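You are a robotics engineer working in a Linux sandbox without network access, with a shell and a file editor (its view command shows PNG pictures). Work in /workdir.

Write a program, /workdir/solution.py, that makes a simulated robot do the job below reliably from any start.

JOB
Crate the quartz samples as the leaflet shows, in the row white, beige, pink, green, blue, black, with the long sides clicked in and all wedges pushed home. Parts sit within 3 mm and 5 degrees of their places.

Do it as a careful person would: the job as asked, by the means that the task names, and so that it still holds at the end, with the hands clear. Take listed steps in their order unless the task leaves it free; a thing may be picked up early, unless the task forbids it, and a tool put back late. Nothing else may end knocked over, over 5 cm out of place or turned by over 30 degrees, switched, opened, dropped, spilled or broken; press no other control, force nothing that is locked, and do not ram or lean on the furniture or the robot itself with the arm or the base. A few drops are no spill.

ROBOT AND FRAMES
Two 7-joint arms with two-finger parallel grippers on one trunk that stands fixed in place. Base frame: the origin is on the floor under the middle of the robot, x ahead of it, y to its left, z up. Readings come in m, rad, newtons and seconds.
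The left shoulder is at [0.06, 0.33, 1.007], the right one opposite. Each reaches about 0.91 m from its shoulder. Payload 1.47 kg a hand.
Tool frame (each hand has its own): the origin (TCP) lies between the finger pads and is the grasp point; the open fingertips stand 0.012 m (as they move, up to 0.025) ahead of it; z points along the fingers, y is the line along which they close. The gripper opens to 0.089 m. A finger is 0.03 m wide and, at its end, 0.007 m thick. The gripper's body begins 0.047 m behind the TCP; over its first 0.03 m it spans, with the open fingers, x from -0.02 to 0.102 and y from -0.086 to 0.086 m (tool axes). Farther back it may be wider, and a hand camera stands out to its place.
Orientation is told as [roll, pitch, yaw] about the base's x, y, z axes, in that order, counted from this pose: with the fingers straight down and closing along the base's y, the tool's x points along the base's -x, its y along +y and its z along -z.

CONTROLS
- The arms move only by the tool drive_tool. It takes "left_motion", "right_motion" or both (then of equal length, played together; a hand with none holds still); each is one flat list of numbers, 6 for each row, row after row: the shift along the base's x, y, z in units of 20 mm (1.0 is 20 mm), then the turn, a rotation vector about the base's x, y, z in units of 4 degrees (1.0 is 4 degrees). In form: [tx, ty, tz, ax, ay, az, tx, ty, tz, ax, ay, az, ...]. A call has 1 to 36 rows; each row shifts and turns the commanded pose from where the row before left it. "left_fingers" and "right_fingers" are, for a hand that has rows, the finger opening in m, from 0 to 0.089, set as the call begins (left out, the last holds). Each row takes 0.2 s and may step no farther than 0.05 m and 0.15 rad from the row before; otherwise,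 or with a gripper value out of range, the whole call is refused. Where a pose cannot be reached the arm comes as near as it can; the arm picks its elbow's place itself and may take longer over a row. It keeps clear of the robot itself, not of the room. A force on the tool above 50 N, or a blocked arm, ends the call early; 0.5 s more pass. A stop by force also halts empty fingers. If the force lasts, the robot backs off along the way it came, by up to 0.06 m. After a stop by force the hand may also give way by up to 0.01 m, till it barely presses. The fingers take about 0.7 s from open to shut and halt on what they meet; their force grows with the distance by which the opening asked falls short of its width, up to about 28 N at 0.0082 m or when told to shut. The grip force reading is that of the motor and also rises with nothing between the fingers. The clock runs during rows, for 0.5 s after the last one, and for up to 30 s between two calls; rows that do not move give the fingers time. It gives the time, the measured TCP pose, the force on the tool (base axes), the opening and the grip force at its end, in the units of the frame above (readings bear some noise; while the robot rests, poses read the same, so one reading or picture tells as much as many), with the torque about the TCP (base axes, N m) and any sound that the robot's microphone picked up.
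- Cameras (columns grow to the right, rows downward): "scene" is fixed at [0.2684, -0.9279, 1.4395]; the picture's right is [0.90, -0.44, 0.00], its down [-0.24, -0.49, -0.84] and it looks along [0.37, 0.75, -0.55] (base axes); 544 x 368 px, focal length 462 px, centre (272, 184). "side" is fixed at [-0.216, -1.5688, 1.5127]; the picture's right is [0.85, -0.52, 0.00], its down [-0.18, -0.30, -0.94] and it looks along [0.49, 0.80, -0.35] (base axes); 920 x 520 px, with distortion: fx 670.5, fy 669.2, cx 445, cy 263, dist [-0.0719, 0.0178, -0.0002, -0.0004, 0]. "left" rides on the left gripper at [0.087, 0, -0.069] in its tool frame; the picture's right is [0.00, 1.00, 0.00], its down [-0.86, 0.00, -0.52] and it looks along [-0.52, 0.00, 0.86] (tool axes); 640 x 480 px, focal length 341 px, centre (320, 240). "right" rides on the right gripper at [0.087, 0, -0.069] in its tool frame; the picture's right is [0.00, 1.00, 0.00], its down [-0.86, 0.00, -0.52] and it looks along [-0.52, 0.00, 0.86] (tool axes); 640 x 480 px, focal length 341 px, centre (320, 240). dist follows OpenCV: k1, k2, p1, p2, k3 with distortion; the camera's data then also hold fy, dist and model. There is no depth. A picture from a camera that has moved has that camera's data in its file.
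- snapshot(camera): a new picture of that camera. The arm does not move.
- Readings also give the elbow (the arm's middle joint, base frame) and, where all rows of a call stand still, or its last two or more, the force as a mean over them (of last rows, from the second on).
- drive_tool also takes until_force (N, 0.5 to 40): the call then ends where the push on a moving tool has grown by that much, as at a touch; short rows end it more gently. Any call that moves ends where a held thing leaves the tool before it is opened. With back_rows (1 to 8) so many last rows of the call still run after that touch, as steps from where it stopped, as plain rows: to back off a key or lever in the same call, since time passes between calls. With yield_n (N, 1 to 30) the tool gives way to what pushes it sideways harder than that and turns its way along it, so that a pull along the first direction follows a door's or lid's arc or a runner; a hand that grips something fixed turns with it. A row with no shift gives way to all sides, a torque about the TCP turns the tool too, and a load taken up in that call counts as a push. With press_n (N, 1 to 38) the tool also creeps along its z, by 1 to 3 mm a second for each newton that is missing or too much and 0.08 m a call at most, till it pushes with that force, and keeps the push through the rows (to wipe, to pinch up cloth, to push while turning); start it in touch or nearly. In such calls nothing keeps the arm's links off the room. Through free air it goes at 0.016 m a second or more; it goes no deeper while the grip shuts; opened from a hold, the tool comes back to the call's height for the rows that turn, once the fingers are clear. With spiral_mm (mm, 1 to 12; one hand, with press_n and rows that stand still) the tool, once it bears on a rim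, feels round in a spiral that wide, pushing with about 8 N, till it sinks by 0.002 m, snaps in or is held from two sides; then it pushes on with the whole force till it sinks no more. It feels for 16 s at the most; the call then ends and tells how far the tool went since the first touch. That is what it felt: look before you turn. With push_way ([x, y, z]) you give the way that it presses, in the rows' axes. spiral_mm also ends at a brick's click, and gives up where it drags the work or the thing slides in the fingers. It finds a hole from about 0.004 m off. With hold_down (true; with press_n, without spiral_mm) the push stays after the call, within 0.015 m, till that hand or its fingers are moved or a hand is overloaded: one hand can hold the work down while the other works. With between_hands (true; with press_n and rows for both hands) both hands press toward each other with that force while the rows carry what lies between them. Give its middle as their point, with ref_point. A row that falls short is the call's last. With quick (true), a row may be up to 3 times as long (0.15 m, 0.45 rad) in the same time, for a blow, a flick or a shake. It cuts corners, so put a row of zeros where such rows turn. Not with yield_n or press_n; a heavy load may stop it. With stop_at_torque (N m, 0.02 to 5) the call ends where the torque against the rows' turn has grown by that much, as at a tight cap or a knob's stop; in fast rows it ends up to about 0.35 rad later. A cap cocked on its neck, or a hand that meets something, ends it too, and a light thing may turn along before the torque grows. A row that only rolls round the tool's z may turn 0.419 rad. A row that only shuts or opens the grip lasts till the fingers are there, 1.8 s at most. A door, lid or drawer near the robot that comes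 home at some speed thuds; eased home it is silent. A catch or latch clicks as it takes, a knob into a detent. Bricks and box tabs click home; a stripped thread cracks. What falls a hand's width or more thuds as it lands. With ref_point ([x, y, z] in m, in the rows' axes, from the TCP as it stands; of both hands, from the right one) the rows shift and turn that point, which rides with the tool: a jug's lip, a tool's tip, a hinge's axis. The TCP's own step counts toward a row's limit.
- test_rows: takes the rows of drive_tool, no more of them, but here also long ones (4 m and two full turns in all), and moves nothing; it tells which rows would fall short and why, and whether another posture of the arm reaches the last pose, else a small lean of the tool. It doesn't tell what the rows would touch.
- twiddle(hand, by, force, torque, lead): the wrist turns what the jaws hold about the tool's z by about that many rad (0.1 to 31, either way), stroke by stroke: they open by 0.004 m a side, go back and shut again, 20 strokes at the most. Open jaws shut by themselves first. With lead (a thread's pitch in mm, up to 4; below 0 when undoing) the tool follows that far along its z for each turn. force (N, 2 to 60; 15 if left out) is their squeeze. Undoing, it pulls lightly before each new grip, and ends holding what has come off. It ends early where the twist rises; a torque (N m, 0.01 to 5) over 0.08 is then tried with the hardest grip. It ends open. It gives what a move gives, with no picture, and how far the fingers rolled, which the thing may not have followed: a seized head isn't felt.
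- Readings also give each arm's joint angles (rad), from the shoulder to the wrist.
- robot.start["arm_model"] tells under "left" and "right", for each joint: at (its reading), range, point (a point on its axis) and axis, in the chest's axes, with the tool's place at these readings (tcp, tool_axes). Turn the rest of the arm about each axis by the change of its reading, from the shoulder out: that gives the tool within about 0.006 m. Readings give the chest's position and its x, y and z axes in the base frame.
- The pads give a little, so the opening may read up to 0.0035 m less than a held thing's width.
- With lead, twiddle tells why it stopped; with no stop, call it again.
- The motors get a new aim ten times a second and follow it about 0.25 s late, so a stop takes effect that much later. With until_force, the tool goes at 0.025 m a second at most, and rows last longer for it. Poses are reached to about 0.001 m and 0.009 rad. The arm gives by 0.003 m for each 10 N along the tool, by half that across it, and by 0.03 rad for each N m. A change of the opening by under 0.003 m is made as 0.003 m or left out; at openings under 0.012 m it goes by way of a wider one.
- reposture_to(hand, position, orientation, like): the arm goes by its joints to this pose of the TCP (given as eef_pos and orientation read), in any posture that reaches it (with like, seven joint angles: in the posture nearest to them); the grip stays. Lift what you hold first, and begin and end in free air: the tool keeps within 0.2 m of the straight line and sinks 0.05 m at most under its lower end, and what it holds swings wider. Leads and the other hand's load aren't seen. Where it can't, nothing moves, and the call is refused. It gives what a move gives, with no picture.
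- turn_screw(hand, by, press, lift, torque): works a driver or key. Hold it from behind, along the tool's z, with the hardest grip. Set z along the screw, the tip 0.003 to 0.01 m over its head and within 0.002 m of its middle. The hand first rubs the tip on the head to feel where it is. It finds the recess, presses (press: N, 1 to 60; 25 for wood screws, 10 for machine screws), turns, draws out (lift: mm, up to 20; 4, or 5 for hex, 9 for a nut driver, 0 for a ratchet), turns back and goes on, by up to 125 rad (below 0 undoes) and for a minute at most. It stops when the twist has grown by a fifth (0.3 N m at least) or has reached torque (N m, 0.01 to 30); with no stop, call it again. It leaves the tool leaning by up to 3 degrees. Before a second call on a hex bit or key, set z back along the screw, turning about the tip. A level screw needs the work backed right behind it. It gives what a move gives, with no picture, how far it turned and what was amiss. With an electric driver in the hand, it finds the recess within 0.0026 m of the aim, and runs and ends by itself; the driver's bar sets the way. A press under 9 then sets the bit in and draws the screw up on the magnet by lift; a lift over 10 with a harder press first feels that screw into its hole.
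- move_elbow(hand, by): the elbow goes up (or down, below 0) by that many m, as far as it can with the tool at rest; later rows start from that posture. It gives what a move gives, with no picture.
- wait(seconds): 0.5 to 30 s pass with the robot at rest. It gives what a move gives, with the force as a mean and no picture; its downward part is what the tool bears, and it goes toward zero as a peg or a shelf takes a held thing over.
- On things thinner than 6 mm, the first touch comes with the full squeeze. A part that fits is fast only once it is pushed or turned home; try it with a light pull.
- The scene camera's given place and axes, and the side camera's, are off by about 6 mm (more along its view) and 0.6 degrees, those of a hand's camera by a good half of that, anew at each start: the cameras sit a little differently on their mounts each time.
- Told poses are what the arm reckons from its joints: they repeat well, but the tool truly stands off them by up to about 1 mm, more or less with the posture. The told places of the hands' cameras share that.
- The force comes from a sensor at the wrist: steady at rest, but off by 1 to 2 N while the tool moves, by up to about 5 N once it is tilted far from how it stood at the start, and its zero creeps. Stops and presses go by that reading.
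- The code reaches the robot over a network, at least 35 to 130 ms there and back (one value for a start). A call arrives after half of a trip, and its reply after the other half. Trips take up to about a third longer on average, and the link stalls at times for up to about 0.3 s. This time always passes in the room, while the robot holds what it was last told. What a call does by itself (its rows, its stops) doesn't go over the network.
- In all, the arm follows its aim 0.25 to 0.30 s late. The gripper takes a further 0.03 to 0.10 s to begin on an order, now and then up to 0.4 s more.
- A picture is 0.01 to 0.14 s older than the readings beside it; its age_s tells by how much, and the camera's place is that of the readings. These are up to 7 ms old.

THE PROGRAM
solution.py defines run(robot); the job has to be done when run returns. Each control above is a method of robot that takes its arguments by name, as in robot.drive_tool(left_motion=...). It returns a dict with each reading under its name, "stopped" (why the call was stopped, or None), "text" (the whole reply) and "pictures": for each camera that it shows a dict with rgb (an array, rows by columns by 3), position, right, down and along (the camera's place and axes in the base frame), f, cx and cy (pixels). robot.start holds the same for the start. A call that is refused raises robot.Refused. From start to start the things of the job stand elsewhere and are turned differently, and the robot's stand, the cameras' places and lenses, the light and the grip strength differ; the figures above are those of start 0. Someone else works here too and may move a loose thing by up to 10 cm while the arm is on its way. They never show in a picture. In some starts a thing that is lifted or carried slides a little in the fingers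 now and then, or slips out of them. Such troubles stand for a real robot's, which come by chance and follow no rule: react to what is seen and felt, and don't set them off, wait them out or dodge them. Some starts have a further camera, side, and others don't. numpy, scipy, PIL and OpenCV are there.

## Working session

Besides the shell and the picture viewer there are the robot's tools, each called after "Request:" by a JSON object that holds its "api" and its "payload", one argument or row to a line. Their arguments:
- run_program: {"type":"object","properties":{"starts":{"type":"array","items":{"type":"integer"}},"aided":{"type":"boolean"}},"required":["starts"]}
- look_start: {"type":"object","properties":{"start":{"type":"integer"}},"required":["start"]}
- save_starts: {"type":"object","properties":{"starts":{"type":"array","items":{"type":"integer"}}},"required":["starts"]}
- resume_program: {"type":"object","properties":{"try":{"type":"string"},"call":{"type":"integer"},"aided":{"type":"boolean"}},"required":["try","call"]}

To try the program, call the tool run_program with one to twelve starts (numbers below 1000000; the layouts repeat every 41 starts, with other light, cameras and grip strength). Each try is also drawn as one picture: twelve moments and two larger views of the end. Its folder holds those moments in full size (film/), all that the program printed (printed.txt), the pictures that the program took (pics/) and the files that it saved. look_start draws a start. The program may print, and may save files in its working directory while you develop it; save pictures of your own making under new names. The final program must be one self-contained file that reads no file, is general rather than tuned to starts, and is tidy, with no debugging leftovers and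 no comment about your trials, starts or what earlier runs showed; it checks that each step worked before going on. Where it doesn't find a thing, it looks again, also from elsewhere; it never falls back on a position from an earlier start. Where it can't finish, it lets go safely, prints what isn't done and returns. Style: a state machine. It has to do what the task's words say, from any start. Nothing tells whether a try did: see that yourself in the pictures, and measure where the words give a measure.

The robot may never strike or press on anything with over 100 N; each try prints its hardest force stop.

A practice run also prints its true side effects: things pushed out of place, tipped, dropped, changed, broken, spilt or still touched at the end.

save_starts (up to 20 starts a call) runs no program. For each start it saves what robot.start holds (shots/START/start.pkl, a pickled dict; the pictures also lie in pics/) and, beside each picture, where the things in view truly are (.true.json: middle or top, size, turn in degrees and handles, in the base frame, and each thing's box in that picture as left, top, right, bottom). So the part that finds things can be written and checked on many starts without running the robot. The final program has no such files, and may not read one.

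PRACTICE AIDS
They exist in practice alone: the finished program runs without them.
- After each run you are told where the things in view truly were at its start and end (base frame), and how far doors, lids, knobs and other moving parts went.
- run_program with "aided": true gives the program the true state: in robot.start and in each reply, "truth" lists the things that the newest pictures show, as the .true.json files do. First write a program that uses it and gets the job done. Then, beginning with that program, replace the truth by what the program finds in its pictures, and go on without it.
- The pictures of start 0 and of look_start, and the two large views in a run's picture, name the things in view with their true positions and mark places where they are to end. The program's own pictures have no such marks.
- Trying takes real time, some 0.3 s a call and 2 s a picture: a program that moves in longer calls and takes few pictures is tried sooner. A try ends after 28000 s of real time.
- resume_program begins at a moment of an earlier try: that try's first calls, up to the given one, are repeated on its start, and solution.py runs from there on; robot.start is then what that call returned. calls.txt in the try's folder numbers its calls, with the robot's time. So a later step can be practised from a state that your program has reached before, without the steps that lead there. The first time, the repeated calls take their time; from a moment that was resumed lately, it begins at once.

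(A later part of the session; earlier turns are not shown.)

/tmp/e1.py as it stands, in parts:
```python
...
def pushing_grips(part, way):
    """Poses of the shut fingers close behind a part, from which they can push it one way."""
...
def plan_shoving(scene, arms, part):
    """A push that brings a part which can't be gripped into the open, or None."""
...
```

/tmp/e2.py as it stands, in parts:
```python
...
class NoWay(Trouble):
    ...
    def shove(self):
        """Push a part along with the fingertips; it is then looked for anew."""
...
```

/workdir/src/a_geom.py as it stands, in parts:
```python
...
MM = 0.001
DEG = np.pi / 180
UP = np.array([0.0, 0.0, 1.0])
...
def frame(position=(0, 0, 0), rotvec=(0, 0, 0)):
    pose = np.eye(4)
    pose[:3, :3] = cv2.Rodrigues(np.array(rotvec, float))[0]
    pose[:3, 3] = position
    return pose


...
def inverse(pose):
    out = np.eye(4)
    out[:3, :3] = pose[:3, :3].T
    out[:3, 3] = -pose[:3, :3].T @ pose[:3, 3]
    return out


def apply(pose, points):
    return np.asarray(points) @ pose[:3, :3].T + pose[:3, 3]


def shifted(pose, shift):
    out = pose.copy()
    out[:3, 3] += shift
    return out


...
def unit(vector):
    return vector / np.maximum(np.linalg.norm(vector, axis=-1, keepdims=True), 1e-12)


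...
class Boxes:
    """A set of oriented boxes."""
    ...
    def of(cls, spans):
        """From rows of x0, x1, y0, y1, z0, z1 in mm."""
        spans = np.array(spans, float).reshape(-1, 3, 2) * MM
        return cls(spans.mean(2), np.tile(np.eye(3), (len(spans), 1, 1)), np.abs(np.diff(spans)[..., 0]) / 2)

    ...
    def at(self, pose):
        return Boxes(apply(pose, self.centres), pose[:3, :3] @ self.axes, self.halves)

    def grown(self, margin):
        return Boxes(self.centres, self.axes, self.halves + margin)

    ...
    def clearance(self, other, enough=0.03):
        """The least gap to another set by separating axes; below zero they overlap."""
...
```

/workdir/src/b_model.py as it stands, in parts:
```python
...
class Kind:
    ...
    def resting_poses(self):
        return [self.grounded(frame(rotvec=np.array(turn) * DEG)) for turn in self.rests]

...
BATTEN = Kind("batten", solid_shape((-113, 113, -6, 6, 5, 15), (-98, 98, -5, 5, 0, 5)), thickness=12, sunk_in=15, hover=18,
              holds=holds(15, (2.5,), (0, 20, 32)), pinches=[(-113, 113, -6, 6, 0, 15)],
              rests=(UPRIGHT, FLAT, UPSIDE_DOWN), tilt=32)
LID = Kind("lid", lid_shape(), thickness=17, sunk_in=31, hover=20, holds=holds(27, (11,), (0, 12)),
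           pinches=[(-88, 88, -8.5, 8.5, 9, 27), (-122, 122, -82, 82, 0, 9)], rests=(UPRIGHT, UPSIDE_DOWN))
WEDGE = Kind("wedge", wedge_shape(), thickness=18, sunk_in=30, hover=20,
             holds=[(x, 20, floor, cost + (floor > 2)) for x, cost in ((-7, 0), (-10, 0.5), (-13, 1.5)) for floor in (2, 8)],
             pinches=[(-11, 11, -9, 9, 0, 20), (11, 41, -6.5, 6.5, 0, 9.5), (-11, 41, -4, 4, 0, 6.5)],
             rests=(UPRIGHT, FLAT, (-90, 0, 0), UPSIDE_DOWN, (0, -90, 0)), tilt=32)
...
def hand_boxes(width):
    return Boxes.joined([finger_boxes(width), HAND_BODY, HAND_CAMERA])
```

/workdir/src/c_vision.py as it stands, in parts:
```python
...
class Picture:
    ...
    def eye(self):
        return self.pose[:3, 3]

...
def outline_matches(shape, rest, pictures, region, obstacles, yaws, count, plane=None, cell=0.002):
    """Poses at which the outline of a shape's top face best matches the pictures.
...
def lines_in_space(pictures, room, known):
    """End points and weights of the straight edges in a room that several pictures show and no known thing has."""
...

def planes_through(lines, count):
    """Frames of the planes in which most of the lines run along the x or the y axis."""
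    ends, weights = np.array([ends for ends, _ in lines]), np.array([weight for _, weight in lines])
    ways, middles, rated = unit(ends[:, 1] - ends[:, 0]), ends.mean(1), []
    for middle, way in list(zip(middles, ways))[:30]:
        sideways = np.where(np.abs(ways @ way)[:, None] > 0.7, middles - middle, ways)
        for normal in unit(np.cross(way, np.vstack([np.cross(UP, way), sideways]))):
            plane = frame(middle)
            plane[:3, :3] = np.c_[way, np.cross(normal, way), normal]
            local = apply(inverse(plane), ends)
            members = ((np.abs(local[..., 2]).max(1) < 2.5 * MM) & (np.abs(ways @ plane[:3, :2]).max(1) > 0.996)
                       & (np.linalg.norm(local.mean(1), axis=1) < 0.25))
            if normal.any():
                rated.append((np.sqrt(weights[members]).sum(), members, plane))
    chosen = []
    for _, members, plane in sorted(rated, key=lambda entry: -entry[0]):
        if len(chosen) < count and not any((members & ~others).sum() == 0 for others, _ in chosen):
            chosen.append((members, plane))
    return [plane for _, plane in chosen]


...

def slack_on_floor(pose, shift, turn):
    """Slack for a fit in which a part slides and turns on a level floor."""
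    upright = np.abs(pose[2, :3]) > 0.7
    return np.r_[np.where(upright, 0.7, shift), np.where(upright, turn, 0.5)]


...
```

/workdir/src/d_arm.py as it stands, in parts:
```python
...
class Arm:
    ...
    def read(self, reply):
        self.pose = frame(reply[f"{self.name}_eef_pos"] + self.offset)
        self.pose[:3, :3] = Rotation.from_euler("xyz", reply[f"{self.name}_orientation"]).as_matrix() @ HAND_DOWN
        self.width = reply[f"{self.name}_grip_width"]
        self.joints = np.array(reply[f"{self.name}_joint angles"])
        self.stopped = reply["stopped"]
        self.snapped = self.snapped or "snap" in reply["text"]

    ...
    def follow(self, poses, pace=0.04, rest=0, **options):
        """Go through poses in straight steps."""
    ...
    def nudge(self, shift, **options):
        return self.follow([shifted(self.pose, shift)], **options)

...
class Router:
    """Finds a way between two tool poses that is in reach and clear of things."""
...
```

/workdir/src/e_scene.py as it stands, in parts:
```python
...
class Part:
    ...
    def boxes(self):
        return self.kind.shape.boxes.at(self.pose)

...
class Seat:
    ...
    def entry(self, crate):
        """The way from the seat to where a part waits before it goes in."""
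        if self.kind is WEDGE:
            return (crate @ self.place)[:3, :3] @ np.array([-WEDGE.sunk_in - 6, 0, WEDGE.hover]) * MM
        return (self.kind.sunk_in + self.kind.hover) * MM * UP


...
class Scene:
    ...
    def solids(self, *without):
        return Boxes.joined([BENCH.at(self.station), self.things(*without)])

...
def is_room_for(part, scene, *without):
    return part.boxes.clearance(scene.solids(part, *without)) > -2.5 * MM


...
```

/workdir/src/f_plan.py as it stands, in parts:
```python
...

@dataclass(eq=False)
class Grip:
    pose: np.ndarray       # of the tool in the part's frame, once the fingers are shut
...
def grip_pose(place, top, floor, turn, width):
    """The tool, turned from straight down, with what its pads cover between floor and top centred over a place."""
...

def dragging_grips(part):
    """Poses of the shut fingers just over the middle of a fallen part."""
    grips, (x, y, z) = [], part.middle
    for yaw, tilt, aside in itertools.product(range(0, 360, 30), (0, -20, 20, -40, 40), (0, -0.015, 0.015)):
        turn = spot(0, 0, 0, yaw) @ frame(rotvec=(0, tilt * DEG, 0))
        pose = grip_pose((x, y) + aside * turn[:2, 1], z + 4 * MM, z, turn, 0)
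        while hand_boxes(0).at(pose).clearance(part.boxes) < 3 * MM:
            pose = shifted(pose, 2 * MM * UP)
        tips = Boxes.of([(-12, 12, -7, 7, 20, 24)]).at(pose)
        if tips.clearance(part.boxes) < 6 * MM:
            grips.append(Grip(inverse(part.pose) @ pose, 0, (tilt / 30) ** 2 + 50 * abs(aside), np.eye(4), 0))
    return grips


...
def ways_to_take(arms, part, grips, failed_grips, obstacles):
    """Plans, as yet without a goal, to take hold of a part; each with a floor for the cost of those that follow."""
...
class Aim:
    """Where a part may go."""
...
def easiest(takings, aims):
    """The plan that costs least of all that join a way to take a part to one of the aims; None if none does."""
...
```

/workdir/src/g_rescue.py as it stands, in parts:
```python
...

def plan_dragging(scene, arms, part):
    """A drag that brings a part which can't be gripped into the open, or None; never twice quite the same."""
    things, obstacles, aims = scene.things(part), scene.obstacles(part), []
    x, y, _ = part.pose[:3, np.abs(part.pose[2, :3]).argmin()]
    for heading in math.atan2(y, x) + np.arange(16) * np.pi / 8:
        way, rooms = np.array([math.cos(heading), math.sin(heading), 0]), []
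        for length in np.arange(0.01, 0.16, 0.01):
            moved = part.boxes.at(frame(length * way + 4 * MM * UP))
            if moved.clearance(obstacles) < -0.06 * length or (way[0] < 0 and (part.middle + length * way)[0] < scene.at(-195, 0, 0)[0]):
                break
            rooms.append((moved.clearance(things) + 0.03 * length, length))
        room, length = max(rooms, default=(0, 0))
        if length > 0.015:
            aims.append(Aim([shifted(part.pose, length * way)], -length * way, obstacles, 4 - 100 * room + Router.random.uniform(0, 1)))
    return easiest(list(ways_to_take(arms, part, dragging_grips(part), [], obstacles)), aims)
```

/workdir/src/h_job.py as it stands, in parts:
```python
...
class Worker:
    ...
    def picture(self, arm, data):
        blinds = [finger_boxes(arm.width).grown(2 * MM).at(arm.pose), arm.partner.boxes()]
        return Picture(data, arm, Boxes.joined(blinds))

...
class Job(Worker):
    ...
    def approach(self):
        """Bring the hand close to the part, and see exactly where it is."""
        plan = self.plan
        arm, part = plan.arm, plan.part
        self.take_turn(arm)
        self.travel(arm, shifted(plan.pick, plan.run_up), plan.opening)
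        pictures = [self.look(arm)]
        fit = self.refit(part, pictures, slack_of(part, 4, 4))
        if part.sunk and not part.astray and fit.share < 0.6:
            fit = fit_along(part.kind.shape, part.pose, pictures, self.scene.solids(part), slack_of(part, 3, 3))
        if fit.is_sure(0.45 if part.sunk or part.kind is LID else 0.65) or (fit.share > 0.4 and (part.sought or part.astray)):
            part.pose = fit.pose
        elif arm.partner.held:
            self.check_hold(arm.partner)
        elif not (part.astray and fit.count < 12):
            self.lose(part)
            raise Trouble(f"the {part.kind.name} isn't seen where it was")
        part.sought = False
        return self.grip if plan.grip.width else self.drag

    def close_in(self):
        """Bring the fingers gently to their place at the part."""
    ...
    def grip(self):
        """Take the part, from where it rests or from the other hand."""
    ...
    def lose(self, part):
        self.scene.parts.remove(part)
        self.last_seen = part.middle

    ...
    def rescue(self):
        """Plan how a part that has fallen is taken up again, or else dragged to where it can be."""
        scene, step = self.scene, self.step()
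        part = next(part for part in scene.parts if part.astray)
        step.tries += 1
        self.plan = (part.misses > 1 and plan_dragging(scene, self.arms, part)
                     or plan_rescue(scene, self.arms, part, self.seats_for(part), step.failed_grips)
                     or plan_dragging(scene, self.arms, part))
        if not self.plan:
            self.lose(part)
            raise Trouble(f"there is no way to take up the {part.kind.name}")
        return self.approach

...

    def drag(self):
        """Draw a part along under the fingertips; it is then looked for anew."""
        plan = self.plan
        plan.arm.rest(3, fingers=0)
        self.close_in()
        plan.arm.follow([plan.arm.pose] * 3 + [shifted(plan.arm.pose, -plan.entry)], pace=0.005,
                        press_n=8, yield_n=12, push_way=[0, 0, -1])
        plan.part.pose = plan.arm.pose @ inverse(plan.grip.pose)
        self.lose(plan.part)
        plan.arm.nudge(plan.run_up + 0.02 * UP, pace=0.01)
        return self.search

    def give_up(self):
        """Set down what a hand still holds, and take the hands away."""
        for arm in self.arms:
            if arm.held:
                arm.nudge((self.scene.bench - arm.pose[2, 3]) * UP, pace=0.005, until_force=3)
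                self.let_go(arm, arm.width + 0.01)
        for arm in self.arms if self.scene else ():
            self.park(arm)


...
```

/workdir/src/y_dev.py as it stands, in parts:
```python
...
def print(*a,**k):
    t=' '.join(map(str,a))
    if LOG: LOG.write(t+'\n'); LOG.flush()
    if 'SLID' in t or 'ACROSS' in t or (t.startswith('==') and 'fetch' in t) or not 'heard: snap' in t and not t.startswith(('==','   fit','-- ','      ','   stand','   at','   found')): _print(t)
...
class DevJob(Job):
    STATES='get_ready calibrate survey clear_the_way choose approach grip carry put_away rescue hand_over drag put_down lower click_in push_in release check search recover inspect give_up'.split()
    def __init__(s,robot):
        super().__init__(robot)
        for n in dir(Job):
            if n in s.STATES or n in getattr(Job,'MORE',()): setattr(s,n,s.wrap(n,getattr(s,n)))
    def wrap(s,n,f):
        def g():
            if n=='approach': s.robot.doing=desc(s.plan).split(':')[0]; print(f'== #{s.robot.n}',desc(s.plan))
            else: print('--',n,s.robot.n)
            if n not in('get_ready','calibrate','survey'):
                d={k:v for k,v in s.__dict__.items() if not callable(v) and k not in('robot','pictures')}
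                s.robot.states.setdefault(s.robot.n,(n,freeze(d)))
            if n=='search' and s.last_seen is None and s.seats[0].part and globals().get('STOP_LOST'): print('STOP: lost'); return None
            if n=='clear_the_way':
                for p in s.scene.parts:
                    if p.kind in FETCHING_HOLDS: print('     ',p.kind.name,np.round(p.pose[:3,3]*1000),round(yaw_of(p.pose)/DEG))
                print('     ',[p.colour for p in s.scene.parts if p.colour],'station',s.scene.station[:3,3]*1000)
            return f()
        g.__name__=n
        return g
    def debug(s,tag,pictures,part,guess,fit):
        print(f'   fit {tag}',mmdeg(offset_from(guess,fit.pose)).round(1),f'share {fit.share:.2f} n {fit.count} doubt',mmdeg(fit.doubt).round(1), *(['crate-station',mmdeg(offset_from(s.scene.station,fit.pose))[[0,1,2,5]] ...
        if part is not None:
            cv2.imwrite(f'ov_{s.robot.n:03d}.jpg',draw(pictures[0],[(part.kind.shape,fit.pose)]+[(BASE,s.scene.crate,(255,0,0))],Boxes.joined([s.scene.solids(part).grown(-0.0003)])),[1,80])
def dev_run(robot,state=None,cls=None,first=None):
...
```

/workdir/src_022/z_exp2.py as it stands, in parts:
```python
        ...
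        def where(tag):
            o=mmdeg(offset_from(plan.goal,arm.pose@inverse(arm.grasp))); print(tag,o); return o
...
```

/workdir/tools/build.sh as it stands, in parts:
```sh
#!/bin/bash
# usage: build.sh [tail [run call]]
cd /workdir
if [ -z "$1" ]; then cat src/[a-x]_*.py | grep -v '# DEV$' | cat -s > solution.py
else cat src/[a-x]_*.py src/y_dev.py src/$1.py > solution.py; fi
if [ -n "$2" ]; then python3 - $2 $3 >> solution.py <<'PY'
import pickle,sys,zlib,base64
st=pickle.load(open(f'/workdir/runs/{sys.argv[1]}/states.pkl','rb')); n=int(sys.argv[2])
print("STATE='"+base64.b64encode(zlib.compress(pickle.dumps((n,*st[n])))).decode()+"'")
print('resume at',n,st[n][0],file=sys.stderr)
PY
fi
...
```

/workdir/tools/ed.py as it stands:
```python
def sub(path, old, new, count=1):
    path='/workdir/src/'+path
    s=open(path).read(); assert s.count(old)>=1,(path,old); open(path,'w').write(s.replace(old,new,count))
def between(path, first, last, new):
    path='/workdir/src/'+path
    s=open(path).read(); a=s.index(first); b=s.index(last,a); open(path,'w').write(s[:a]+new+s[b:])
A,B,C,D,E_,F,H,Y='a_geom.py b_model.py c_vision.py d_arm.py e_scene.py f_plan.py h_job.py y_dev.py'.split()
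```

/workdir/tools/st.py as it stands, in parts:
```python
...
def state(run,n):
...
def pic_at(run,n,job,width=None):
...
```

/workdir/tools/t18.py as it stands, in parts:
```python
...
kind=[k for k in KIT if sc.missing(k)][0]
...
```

```bash
cd /workdir; cut -c1-170 runs/025_start40/log.txt | grep -v 'r2 fingers' | head -60; ls runs/025_start40/pics | tr '\n' ' '; cat tools/mont.py
```

```text
-- search 201
   #202 t=433 r22  [ 607.2 -151.7  982.5] F=[-0.3, 0.3, -0.3] w=0.0  g=22.8 T=[-0.03, -0.04, -0.02] J=[ 25  27 -21  81  30  83 116]
   #205 t=438 r15  [ 584.3 -170.3  976.5] F=[-0.5, 0.2, -0.3] w=88.8  g=0.1 T=[-0.02, -0.07, -0.04] J=[ 20  12 -13 105  31  64  38]
   #207 t=442 r17  [502.6 -97.6 989.8] F=[-0.3, -0.2, -0.1] w=88.8  g=0.0 T=[0.03, -0.05, -0.01] J=[ 29 -10  -1 133   0  33   0]
   #209 t=448 r22  [523.4  26.7 980.6] F=[-0.3, -0.5, 0.0] w=88.8  g=0.1 T=[0.07, -0.05, 0.01] J=[ 41  28   7  79 -25  82 -83]
   #211 t=454 r28  [ 549.4 -559.2 1068.3] F=[-0.3, -0.1, -0.2] w=88.8  g=0.1 T=[0.0, -0.05, -0.01] J=[ -2  11 -27  89   7  79  -7]
   #212 t=461 l34  [ 536.1 -114.3  934.5] F=[0.1, 0.4, -1.4] w=88.8  g=0.0 T=[0.0, -0.03, -0.02] J=[  39   45   21   60  -36   85 -120]
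   #214 t=467 l27  [509.8 -13.4 991.3] F=[-0.5, -1.3, 0.2] w=88.8  g=0.1 T=[0.18, -0.07, 0.08] J=[ 27   2  11 119   0  35   0]
   fit crate [ 0.4  0.3  0.   0.  -0.   0.1] share 0.63 n 1574 doubt [0.  0.1 0.1 0.  0.  0. ] crate-station [-0.1  0.1  0.2  0.1]
   found sample 0.59 413
STOCK sample True 16 [ 574.4 -130.7  769. ] [-0.    0.76  0.65]
-- rescue 215
== #215 DRAG fetch sample fetch-astray w0: right tilt0 lean-50 tw0 x-0 z71 open24 cost3.9
   #216 t=493 l19  [ 548.2  561.  1069. ] F=[-0.1, -0.1, -0.4] w=88.8  g=0.1 T=[-0.01, -0.01, 0.0] J=[ -7  10 -21  89   5  78  -6]
   #217 t=498 r18 fingers=0.024 [ 573.1 -129.4  876.6] F=[-0.2, -0.2, -0.1] w=23.5  g=0.1 T=[0.04, -0.04, -0.01] J=[ 34  21 -14 105   6  54 107]
   fit part [ 0.6 -0.2  0.1  0.1 -0.2  0.1] share 0.76 n 52 doubt [0.1 0.5 0.2 0.6 0.2 0.7]
-- drag 218
   #219 t=499 r3 fingers=0.0 [ 573.1 -129.4  876.5] F=[-0.3, -0.3, -0.1] w=0.0  g=23.1 T=[0.05, -0.05, -0.01] J=[ 34  21 -14 105   6  54 107]
   #220 t=500 r3  [ 572.6 -130.   857.2] F=[-0.3, -0.5, -0.1] w=0.0  g=23.2 T=[0.08, -0.05, -0.01] J=[ 34  23 -14 107   6  52 107]
   #221 t=503 r9 force=4 [ 572.3 -130.2  816.5] F=[0.0, -0.3, -0.2] w=0.0  g=22.5 T=[0.06, -0.01, -0.01] J=[ 33  27 -13 109   8  46 106]
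   #222 t=509 r30 n=8 n=12 way=[ 0  0 -1] [ 701.9 -129.5  763.9] F=[-2.5, -0.6, 3.6] w=0.0  g=22.5 T=[-0.01, -0.01, -0.04] J=[ 24  55 -11  69  11  57 102]
   #223 t=511 r8  [ 701.3 -130.6  841.5] F=[-0.3, -0.4, -0.6] w=0.0  g=22.9 T=[0.05, -0.05, -0.01] J=[ 25  49 -12  67  10  65 103]
-- search 223
   #224 t=514 r7  [ 655.3 -159.5  959.2] F=[-0.3, -0.2, -0.1] w=0.0  g=22.9 T=[0.03, -0.05, -0.01] J=[ 28  21 -15  95   7  53 102]
   #227 t=520 r20  [ 625.5 -152.8  951.1] F=[-0.4, -0.4, -0.1] w=88.8  g=0.0 T=[0.04, -0.07, 0.0] J=[ 18  10  -1 117   0  29   1]
   #229 t=524 r17  [632.2 -45.2 938. ] F=[0.0, -0.7, 0.2] w=88.8  g=0.1 T=[0.1, 0.0, 0.02] J=[ 30  31   5  84 -31  64 -41]
   #231 t=528 r17  [ 686.5 -124.1  965.1] F=[-0.5, -0.3, -0.1] w=88.8  g=0.1 T=[0.05, -0.08, -0.01] J=[   6   43   22   58  -15   81 -136]
   #233 t=534 r29  [ 550.1 -559.5 1070.3] F=[-0.4, -0.2, -0.2] w=88.8  g=0.1 T=[0.03, -0.06, -0.01] J=[-17  10 -10  89   3  78  -4]
   #234 t=539 l21  [636.5 -82.5 951.8] F=[-0.5, -1.4, -0.1] w=88.8  g=0.2 T=[0.17, -0.08, 0.09] J=[30 32  7 84 -6 40  3]
   #236 t=544 l23  [621.8 -59.1 940.3] F=[-0.8, -1.3, 0.0] w=88.8  g=0.0 T=[0.17, -0.11, 0.1] J=[ 51  28 -19  93  16  36 133]
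   fit crate [ 0.2  0.7 -0.2  0.   0.   0.2] share 0.63 n 929 doubt [0.1 0.1 0.1 0.  0.  0.1] crate-station [0.1 0.8 0.  0.3]
-- search 237
   #238 t=563 l20  [ 548.   559.3 1070.1] F=[-0.1, 0.4, -0.3] w=88.8  g=0.0 T=[-0.07, -0.02, -0.01] J=[ 12  13 -44  89  10  79  -9]
   #239 t=569 r29  [ 583.1 -133.  1062. ] F=[-0.4, -0.3, 0.0] w=88.8  g=0.1 T=[0.05, -0.06, -0.01] J=[   6    6   16   98   -3   64 -138]
   #241 t=573 r16  [ 504.  -136.7 1023.2] F=[-0.1, -0.1, 0.2] w=88.8  g=0.1 T=[0.0, -0.01, -0.01] J=[  3 -21  21 143   8  21 -70]
   #243 t=577 r15  [ 615.  -157.1 1070.7] F=[-0.4, -0.1, 0.1] w=88.8  g=0.0 T=[0.01, -0.06, -0.01] J=[-10   2  28 106  -1  48   1]
   #245 t=581 r20  [ 632.8 -205.5 1067.5] F=[-0.2, -0.1, 0.0] w=88.8  g=0.1 T=[0.0, -0.04, -0.01] J=[ -4  12  18  90  -3  67 105]
   #247 t=585 r14  [ 548.7 -558.2 1069.3] F=[-0.6, -0.2, 0.0] w=88.8  g=0.1 T=[0.02, -0.09, -0.01] J=[-29  10   3  89   1  79  -2]
   #248 t=585.7 move_elbow pos=[ 548.   559.1 1070. ] left J=[ 12  13 -44  89  10  79  -9] None
   #249 t=590 l21  [ 627.6  -76.4 1071.3] F=[-0.4, -1.3, 0.1] w=88.8  g=0.0 T=[0.16, -0.06, 0.08] J=[ 45  27 -12  72   7  57  -4]
   #251 t=596 l24  [ 627.4  -36.8 1063.4] F=[-0.3, -0.6, 0.1] w=88.8  g=0.0 T=[0.07, -0.06, 0.02] J=[ 52  37 -35  57  23  79 131]
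   fit crate [0.1 0.1 0.3 0.  0.  0.1] share 0.61 n 1555 doubt [0.1 0.1 0.2 0.  0.  0.1] crate-station [0.1 0.8 0.3 0.4]
-- choose 252
-- search 252
STOP: lost
Not done: black sample, far long side, near long side, right end, left end, far batten, near batten, lid, far right wedge, far left wedge, near right wedge, near left wed
real 171.42408108711243
240_right.json 240_right.png 242_right.json 242_right.png 244_right.json 244_right.png 246_right.json 246_right.png 250_left.json 250_left.png 252_left.json 252_left.png 256_right.json 256_right.png 264_right.json 264_right.png 267_right.json 267_right.png 269_right.json 269_right.png 271_right.json 271_right.png 274_left.json 274_left.png 276_left.json 276_left.png 280_right.json 280_right.png 282_right.json 282_right.png 284_right.json 284_right.png 286_right.json 286_right.png 290_left.json 290_left.png 293_left.json 293_left.png import sys,cv2,numpy as np
def mont(files,cols,out,scale=1.0,labels=None):
    ims=[cv2.imread(f) if isinstance(f,str) else f for f in files]
    h=max(i.shape[0] for i in ims); w=max(i.shape[1] for i in ims)
    rows=(len(ims)+cols-1)//cols
    M=np.zeros((rows*h,cols*w,3),np.uint8)
    for k,i in enumerate(ims):
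        i=i.copy()
        if labels: cv2.putText(i,str(labels[k]),(5,25),cv2.FONT_HERSHEY_SIMPLEX,0.8,(0,255,255),2)
        M[(k//cols)*h:(k//cols)*h+i.shape[0],(k%cols)*w:(k%cols)*w+i.shape[1]]=i
    if scale!=1: M=cv2.resize(M,None,fx=scale,fy=scale,interpolation=cv2.INTER_AREA if scale<1 else cv2.INTER_CUBIC)
    cv2.imwrite(out,M)
if __name__=='__main__':
    mont(sys.argv[4:],int(sys.argv[2]),sys.argv[1],float(sys.argv[3]),[f.split('/')[-1][:-4] for f in sys.argv[4:]])
```

```bash
cd /workdir; grep -n snapshot runs/025_start40/calls.txt | tail -20 | cut -c1-40 | tr '\n' ';'; python3 tools/t18.py 025_start40 252 240 242 244 246 250 252
```

```text
196:196 417.6 s snapshot;204:204 434.8 s snapshot;206:206 438.5 s snapshot;208:208 442.5 s snapshot;210:210 447.6 s snapshot;213:213 461.4 s snapshot;215:215 467.5 s snapshot;218:218 497.6 s snapshot;226:226 515.1 s snapshot;228:228 519.7 s snapshot;230:230 523.8 s snapshot;232:232 527.9 s snapshot;235:235 539.2 s snapshot;237:237 544.5 s snapshot;240:240 569.1 s snapshot;242:242 573.0 s snapshot;244:244 576.6 s snapshot;246:246 581.3 s snapshot;250:250 590.6 s snapshot;252:252 596.0 s snapshot;[384, 476, 436, 504, 462, 525] 80 2.360685110092163
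28 5.0251665115356445
0.28 490 [ 0.7065 -0.196   0.7591] [-0.05  1.    0.  ] -12.0
0.3 422 [ 0.6377 -0.1959  0.7668] [-0.03  1.   -0.  ] -6.0
0.28 462 [ 0.6543 -0.1963  0.7572] [-0.33  0.94  0.02] -14.6
0.29 422 [ 0.6377 -0.1958  0.767 ] [-0.03  1.    0.  ] -5.7
0.28 465 [ 0.6542 -0.1964  0.7573] [-0.33  0.94  0.02] -14.6
0.5 123 [ 0.8052 -0.2686  0.7601] [-0.04  1.    0.01] -14.6
5.630150318145752
```

View /tmp/m.jpg

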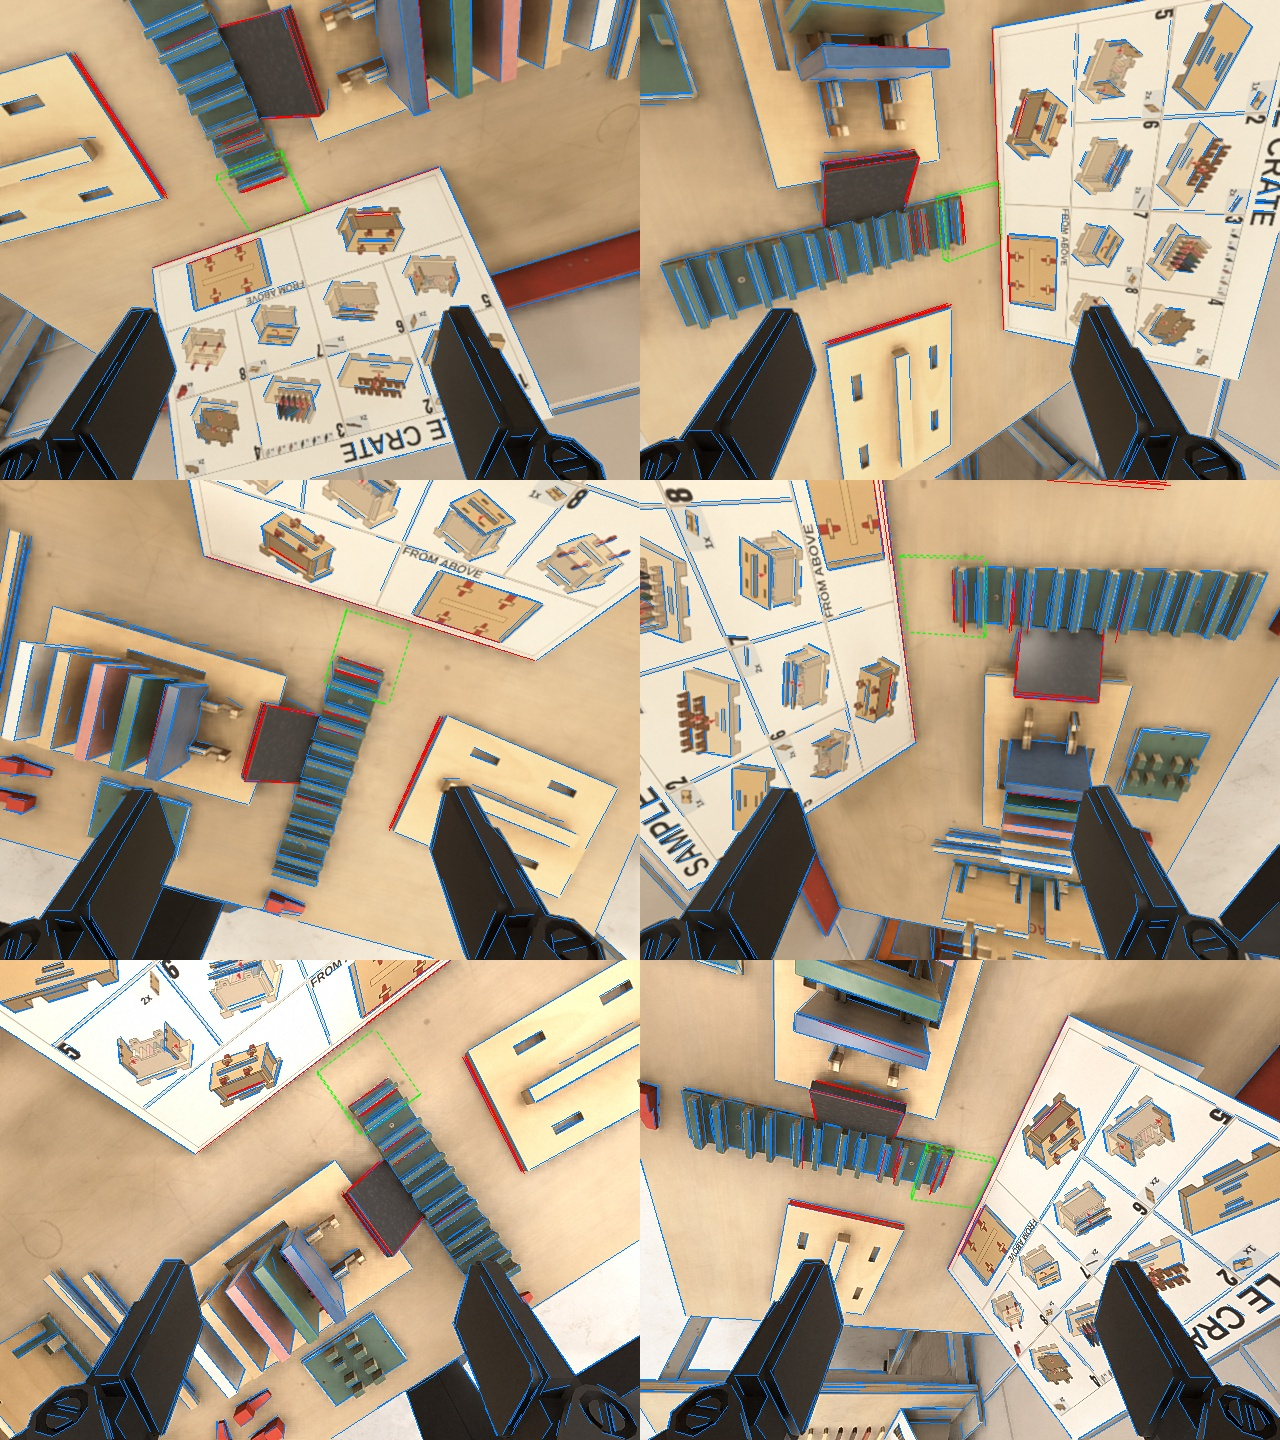

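```bash
cd /workdir; cat > /tmp/q.py <<'EOF'
exec(open('/workdir/tools/st.py').read())
run='025_start40'
for n in (201,215,223,237,252):
    sc=state(run,n).scene; print(n,[(p.kind.name[:3],tuple(np.round(p.middle*1000).astype(int).tolist())) for p in sc.parts if p.kind in (LID,WEDGE,BATTEN)])
J=state(run,252); sc=J.scene; pics=[pic_at(run,c,J,0.089) for c in (240,242,244,246,250,252)]
room=Boxes.of([(-250,250,-350,350,-38,200)]).at(sc.station); known=sc.solids()
L=lines_in_space(pics,room,known.grown(3*MM))
for k,(e,w) in enumerate(L):
    if k<12 or np.linalg.norm(e.mean(0)-(0.576,-0.131,0.77))<0.065: print(k,np.round(e*1000).astype(int).tolist(),round(w,2))
for pl in planes_through(L,14): print(pl[:3,3].round(3),pl[:3,2].round(2))
EOF
python3 /tmp/q.py
```

```text
201 [('lid', (578, -425, 752)), ('bat', (611, 231, 747)), ('bat', (639, 266, 747)), ('wed', (451, 168, 750)), ('wed', (432, 235, 750)), ('wed', (369, -193, 749)), ('wed', (406, 181, 750))]
215 [('lid', (578, -429, 752)), ('bat', (611, 231, 748)), ('bat', (639, 265, 748)), ('wed', (450, 168, 750)), ('wed', (431, 235, 750)), ('wed', (367, -196, 749)), ('wed', (405, 181, 750))]
223 [('lid', (578, -429, 752)), ('bat', (611, 231, 748)), ('bat', (639, 265, 748)), ('wed', (450, 168, 750)), ('wed', (431, 235, 750)), ('wed', (367, -196, 749)), ('wed', (405, 181, 750))]
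237 [('lid', (577, -429, 752)), ('bat', (610, 230, 748)), ('bat', (639, 265, 748)), ('wed', (450, 168, 750)), ('wed', (431, 235, 750)), ('wed', (367, -196, 749)), ('wed', (405, 181, 750))]
252 [('lid', (577, -429, 753)), ('bat', (610, 231, 748)), ('bat', (638, 265, 748)), ('wed', (450, 168, 750)), ('wed', (431, 235, 750)), ('wed', (367, -196, 749)), ('wed', (404, 182, 750))]
0 [[764, 21, 744], [767, -398, 743]] 7.39
1 [[666, -312, 743], [511, -296, 746]] 1.59
2 [[666, -303, 759], [515, -290, 758]] 1.56
3 [[620, -103, 801], [536, -103, 800]] 1.49
4 [[619, -103, 797], [535, -104, 797]] 1.47
5 [[622, -104, 798], [622, -162, 751]] 1.32
6 [[534, -161, 752], [533, -104, 799]] 1.31
7 [[622, -105, 797], [624, -157, 750]] 1.23
8 [[772, -235, 753], [773, -343, 753]] 1.1
9 [[760, -230, 769], [761, -333, 769]] 1.06
10 [[698, -165, 750], [699, -221, 750]] 0.98
11 [[682, -164, 774], [683, -216, 774]] 0.92
12 [[533, -163, 745], [533, -125, 779]] 0.89
13 [[536, -99, 785], [623, -100, 783]] 0.89
14 [[537, -97, 790], [622, -96, 790]] 0.87
27 [[622, -105, 797], [624, -155, 747]] 0.73
39 [[586, -166, 775], [586, -202, 774]] 0.62
47 [[574, -162, 785], [574, -212, 784]] 0.51
53 [[575, -161, 789], [575, -210, 789]] 0.5
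61 [[575, -213, 781], [575, -165, 781]] 0.49
63 [[585, -190, 778], [585, -162, 778]] 0.48
64 [[566, -164, 778], [566, -211, 778]] 0.48
65 [[574, -211, 778], [574, -164, 777]] 0.48
67 [[571, -161, 797], [571, -208, 796]] 0.48
68 [[565, -166, 775], [565, -211, 775]] 0.46
69 [[598, -210, 792], [597, -165, 793]] 0.46
78 [[569, -162, 790], [569, -205, 790]] 0.43
[ 0.682 -0.19   0.774] [-0.04  0.   -1.  ]
[ 0.76  -0.281  0.769] [-0.04 -0.   -1.  ]
[ 0.681 -0.187  0.777] [ 0.01  0.02 -1.  ]
[ 0.682 -0.19   0.774] [-0.02  0.   -1.  ]
[ 0.614 -0.187  0.775] [0.03 0.01 1.  ]
[ 0.614 -0.187  0.775] [-0.04 -0.01 -1.  ]
[ 0.682 -0.19   0.774] [ 0.05 -0.    1.  ]
[ 0.614 -0.187  0.775] [ 0.01 -0.01 -1.  ]
[ 0.766 -0.188  0.744] [-0.18  0.   -0.98]
[ 0.633 -0.188  0.778] [-0.01 -0.    1.  ]
[ 0.681 -0.187  0.777] [ 0.   -0.02  1.  ]
[ 0.682 -0.19   0.774] [ 0.03 -0.    1.  ]
[ 0.766 -0.188  0.744] [-0.19  0.   -0.98]
[ 0.633 -0.188  0.778] [ 0.02 -0.    1.  ]
```

```bash
cd /workdir; cat > /tmp/e4.py <<'EOF'
exec(open('/workdir/tools/ed.py').read())
G='g_rescue.py'
between(C,'def planes_through','def slack_on_floor','''def planes_through(lines, size):
    """Frames of the planes through the strongest lines in which other lines nearby run along the x or the y axis."""
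    ends, weights = np.array([ends for ends, _ in lines]), np.array([weight for _, weight in lines])
    ways, middles, chosen = unit(ends[:, 1] - ends[:, 0]), ends.mean(1), []
    for middle, way in list(zip(middles, ways))[:20]:
        sideways, rated = np.where(np.abs(ways @ way)[:, None] > 0.7, middles - middle, ways), []
        for normal in filter(np.any, unit(np.cross(way, np.vstack([np.cross(UP, way), sideways])))):
            plane = frame(middle)
            plane[:3, :3] = np.c_[way, np.cross(normal, way), normal]
            local, along = apply(inverse(plane), ends), np.abs(ways @ plane[:3, :2]) > 0.995
            members = (np.abs(local[..., 2]).max(1) < 3 * MM) & along.any(1) & (np.linalg.norm(local, axis=2).max(1) < 1.1 * size)
            rated.append((np.sqrt((weights * members) ** 2 @ along).sum(), members, plane))
        fresh = 0
        for _, members, plane in sorted(rated, key=lambda entry: -entry[0]):
            if fresh < 2 and all((members & ~others).any() for others, _ in chosen):
                chosen.append((members, plane))
                fresh += 1
    return [plane for _, plane in chosen]


def askew_matches(kind, pictures, room, known):
    """Poses in a room, however tilted, at which a flat face of a kind of part may be."""
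    size, guesses = np.linalg.norm(kind.shape.high - kind.shape.low), []
    lines = [line for line in lines_in_space(pictures, room, known.grown(3 * MM)) if np.linalg.norm(np.diff(line[0], axis=0)) < 1.1 * size]
    for plane in planes_through(lines, size) if lines else ():
        for side in (plane, plane @ frame(rotvec=(np.pi, 0, 0))):
            facing = [picture for picture in pictures if unit(picture.eye - side[:3, 3]) @ side[:3, 2] > 0.15]
            for rest in kind.resting_poses() if facing else ():
                guesses += outline_matches(kind.shape, rest, facing, (-size, size, -size, size, 0), known.grown(-MM),
                                           np.arange(4) * np.pi / 2, 2, side)
    return guesses


''')
sub(F,'def dragging_grips(part):','''def pushing_grips(part, way):
    """Poses of the shut fingers close behind a fallen part, from which they can push it one way."""
    grips = []
    for yaw, tilt, rise in itertools.product(range(0, 360, 90), (0, -20, 20, -40, 40), (-2.5 * MM, 2 * MM)):
        turn = frame(rotvec=(0, 0, math.atan2(way[1], way[0]) + yaw * DEG)) @ frame(rotvec=(0, tilt * DEG, 0))
        pose = grip_pose(part.middle[:2], part.middle[2] + 6 * MM, part.middle[2] + rise, turn, 0)
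        while hand_boxes(0).at(pose).clearance(part.boxes) < 5 * MM:
            pose = shifted(pose, -2 * MM * way)
        grips.append(Grip(inverse(part.pose) @ pose, 0, (tilt / 45) ** 2 + (rise > 0), np.eye(4), 0))
    return grips


def dragging_grips(part):''')
EOF
python3 /tmp/e4.py; python3 tools/t18.py 025_start40 252 240 242 244 246 250 252;  python3 tools/t18.py 025_start40 237 226 228 230 232 235 237; python3 tools/t18.py 025_start40 201 204 206 208 210 213 215
```

```text
[384, 476, 436, 504, 462, 525] 80 2.3105645179748535
66 5.4980080127716064
0.66 478 [ 0.5777 -0.1303  0.7682] [-0.    0.77 -0.63] -1.7
0.66 478 [ 0.5777 -0.1304  0.7683] [0.   0.77 0.63] -1.7
0.66 478 [ 0.5777 -0.1304  0.7682] [-0.    0.77 -0.63] -1.7
0.52 254 [ 0.5773 -0.0871  0.761 ] [ 0.01  0.53 -0.85] -39.8
0.38 298 [ 0.6118 -0.0562  0.7744] [0.09 1.   0.01] -12.2
0.55 139 [ 0.798  -0.2683  0.7931] [ 0.67  0.75 -0.01] -14.9
6.802111625671387
[447, 367, 485, 325, 436, 524] 80 2.4418373107910156
74 6.004682302474976
0.61 399 [ 0.5774 -0.1307  0.7687] [-0.    0.77  0.64] -1.4
0.61 397 [ 0.5774 -0.1306  0.7686] [ 0.    0.77 -0.64] -1.6
0.5 231 [ 0.5776 -0.0849  0.7632] [0.   0.59 0.81] -37.6
0.41 221 [ 0.5818 -0.0516  0.792 ] [ 0.16  0.99 -0.  ] -19.1
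0.27 398 [ 0.5787 -0.1293  0.7748] [-0.    0.72  0.69] 1.6
0.26 400 [ 0.5887 -0.1822  0.7613] [0.   1.   0.03] -11.9
7.471012830734253
[460, 461, 390, 481, 508, 460] 80 2.7429027557373047
64 6.571699857711792
0.63 412 [ 0.5744 -0.1307  0.769 ] [-0.    0.76  0.65] -1.3
0.63 412 [ 0.5744 -0.1307  0.7691] [ 0.    0.76 -0.65] -1.3
0.63 412 [ 0.5744 -0.1307  0.769 ] [-0.    0.76  0.65] -1.4
0.63 412 [ 0.5744 -0.1307  0.769 ] [ 0.    0.76 -0.65] -1.3
0.63 412 [ 0.5744 -0.1307  0.7691] [ 0.    0.76 -0.65] -1.3
0.63 413 [ 0.5744 -0.1307  0.769 ] [ 0.    0.76 -0.65] -1.3
7.907614231109619
```

```bash
cd /workdir; cat > /tmp/e5.py <<'EOF'
exec(open('/workdir/tools/ed.py').read())
G='g_rescue.py'
between(F,'def pushing_grips','@dataclass\nclass Plan','''def pushing_grips(part, way):
    """Poses of the shut fingers close behind a fallen part, from which they can push it one way."""
    grips, across = [], np.cross(UP, way)
    breadth = np.ptp(apply(part.pose, part.kind.shape.corners) @ across)
    for yaw, tilt, rise, aside in itertools.product(range(0, 360, 90), (0, -20, 20, -40, 40), (-2.5, 2), (0, -0.3, 0.3)):
        turn = frame(rotvec=(0, 0, math.atan2(way[1], way[0]) + yaw * DEG)) @ frame(rotvec=(0, tilt * DEG, 0))
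        x, y, z = part.middle + aside * breadth * across
        pose = grip_pose((x, y), z + 6 * MM, z + rise * MM, turn, 0)
        while (gap := hand_boxes(0).at(pose).clearance(part.boxes)) < 4.5 * MM:
            pose = shifted(pose, (gap - 5 * MM) * way)
        if gap < 6 * MM:
            grips.append(Grip(inverse(part.pose) @ pose, 0, (tilt / 45) ** 2 + (rise > 0) + 8 * abs(aside), np.eye(4), 0))
    return grips


''')
s=open('/workdir/src/'+G).read()
s=s[:s.index('def plan_dragging')]+'''def plan_shoving(scene, arms, part):
    """A push that brings a part which can't be gripped into the open, or None; never twice quite the same."""
    things, obstacles, plans = scene.things(part), scene.obstacles(part), []
    x, y, _ = part.pose[:3, np.abs(part.pose[2, :3]).argmin()]
    for heading in math.atan2(y, x) + np.arange(12) * np.pi / 6:
        way, rooms = np.array([math.cos(heading), math.sin(heading), 0]), []
        for length in np.arange(0.01, 0.16, 0.01):
            moved = part.boxes.at(frame(length * way + 4 * MM * UP))
            near_edge = way[0] < 0 and part.middle[0] + length * way[0] < scene.at(-195, 0, 0)[0]
            if near_edge or moved.clearance(obstacles) < -0.06 * length:
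                break
            rooms.append((moved.clearance(things) + 0.03 * length, length))
        if rooms:
            room, length = max(rooms)
            aim = Aim([shifted(part.pose, length * way)], -length * way, obstacles, 4 - 100 * room + Router.random.uniform(0, 1))
            plans.append(easiest(ways_to_take(arms, part, pushing_grips(part, way), [], obstacles), [aim]))
    return min(filter(None, plans), key=lambda plan: plan.cost, default=None)
'''
open('/workdir/src/'+G,'w').write(s)
sub(H,'plan_dragging','plan_shoving',2)
sub(H,'else self.drag','else self.shove')
sub(H,'or else dragged to','or else shoved to')
between(H,'    def drag(self):','    def give_up','''    def shove(self):
        """Push a part along with the fingertips; it is then looked for anew."""
        plan = self.plan
        arm, back = plan.arm, unit(plan.entry)
        arm.rest(3, fingers=0)
        self.close_in()
        arm.nudge(-plan.entry - 5 * MM * back, pace=0.005, until_force=6)
        plan.part.pose = arm.pose @ inverse(plan.grip.pose)
        self.lose(plan.part)
        arm.follow([shifted(arm.pose, 6 * MM * back + share * plan.run_up) for share in (0, 1.5)], pace=0.01)
        return self.search

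''')
sub(Y,'hand_over drag','hand_over shove'); sub(Y,"'DRAG '","'SHOVE '")
sub(E_,'> -2.5 * MM\n','> -4 * MM\n')
EOF
python3 /tmp/e5.py; sed -i 's/plan_dragging/plan_shoving/' tools/t19.py
cat > src/z_one.py <<'EOF'
class One(DevJob):
    def check(s):
        s.left=getattr(s,'left',COUNT)-1
        nxt=super().check()
        return nxt if s.left else None
def run(robot):
    dev_run(robot,globals().get('STATE'),One,first=globals().get('FIRST'))
STOP_LOST=True
COUNT=1
EOF
tools/build.sh z_one 025_start40 215
```

```text
2560 solution.pyresume at 215 rescue
```

Request:
{"api": "resume_program", "payload": {
  "try": "025_start40",
  "call": 215
}}

```text
start 40: the program ran to its end; ended at 677 s after 69 calls; force stops 0; side effects: none; picture: runs/026_start40/film.png
truly, at the start (base frame, m): notched comb middle [0.4, 0.02, 0.766], turned -90.0 degrees; short crate end middle [0.462, 0.33, 0.798], turned 0.0 degrees; padded batten middle [0.638, 0.265, 0.747], turned 3.0 degrees; notched comb middle [0.444, 0.02, 0.766], turned -90.0 degrees; short crate end middle [0.638, 0.33, 0.798], turned 0.0 degrees; padded batten middle [0.61, 0.23, 0.747], turned 0.0 degrees; white quartz sample middle [0.575, -0.195, 0.786], turned -90.0 degrees; beige quartz sample middle [0.425, -0.195, 0.786], turned -90.0 degrees; pink quartz sample middle [0.675, -0.195, 0.786], turned -90.0 degrees; green quartz sample middle [0.475, -0.195, 0.786], turned -90.0 degrees; blue quartz sample middle [0.625, -0.195, 0.786], turned -90.0 degrees; black quartz sample middle [0.525, -0.195, 0.786], turned -90.0 degrees; slotted crate lid middle [0.575, -0.429, 0.753], turned 84.0 degrees; red crate wedge middle [0.45, 0.168, 0.75], turned 180.0 degrees; red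 crate wedge middle [0.431, 0.235, 0.75], turned -116.0 degrees; red crate wedge middle [0.536, 0.193, 0.75], turned 85.0 degrees
truly, at the end (base frame, m): notched comb middle [0.549, 0.021, 0.785], turned -90.0 degrees; short crate end middle [0.462, 0.33, 0.798], turned 0.0 degrees; padded batten middle [0.638, 0.265, 0.747], turned 3.0 degrees; notched comb middle [0.601, 0.02, 0.785], turned -90.0 degrees; short crate end middle [0.638, 0.33, 0.798], turned 0.0 degrees; padded batten middle [0.61, 0.23, 0.747], turned 0.0 degrees; white quartz sample middle [0.575, 0.103, 0.824], turned 179.0 degrees; beige quartz sample middle [0.577, 0.07, 0.824], turned -1.0 degrees; pink quartz sample middle [0.575, 0.037, 0.824], turned 0.0 degrees; green quartz sample middle [0.575, 0.004, 0.824], turned 0.0 degrees; blue quartz sample middle [0.576, -0.029, 0.824], turned -1.0 degrees; black quartz sample middle [0.575, -0.062, 0.824], turned -1.0 degrees; slotted crate lid middle [0.575, -0.429, 0.753], turned 84.0 degrees; red crate wedge middle [0.45, 0.168, 0.75], turned 180.0 degrees; red crate wedge middle [0.431, 0.235, 0.75], turned -116.0 degrees; red crate wedge middle [0.405, 0.181, 0.75], turned 0.0 degrees
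== #215 SHOVE fetch sample fetch-astray w0: right tilt-29 lean-46 tw0 x71 z59 open10 cost5.5
STOCK sample True 36 [ 703.9 -121.9  745.2] [-0.  1.  0.]
== #237 HAND fetch sample fetch-astray w80: right tilt90 lean-70 tw0 x29 z40 open89 cost6.6
   fit hand 2 0.44 118 slid 0.48 119 [ 1.8  0.1 -0.2  0.   0.4 -0. ] ACROSS
== #251 black sample fetch-astray w12: left tilt8 lean0 tw0 x-21 z72 open36 cost1.6
   fit hand 2 0.45 101 slid 0.66 100 [ 0.7  0.9  1.5 -0.8 -0.1 -1.8] ACROSS
   SLID 269 black sample
   fit hand 2 0.47 100 slid 0.68 99 [ 0.6 -0.2 -0.9  0.   0.2 -0. ] ACROSS
peck 275 black sample 18.7
peck 277 black sample 18.0
peck 279 black sample 18.9
Not done: far long side, near long side, right end, left end, far batten, near batten, lid, far right wedge, far left wedge, near right wedge, near left wedge.
real 239.39730548858643
```

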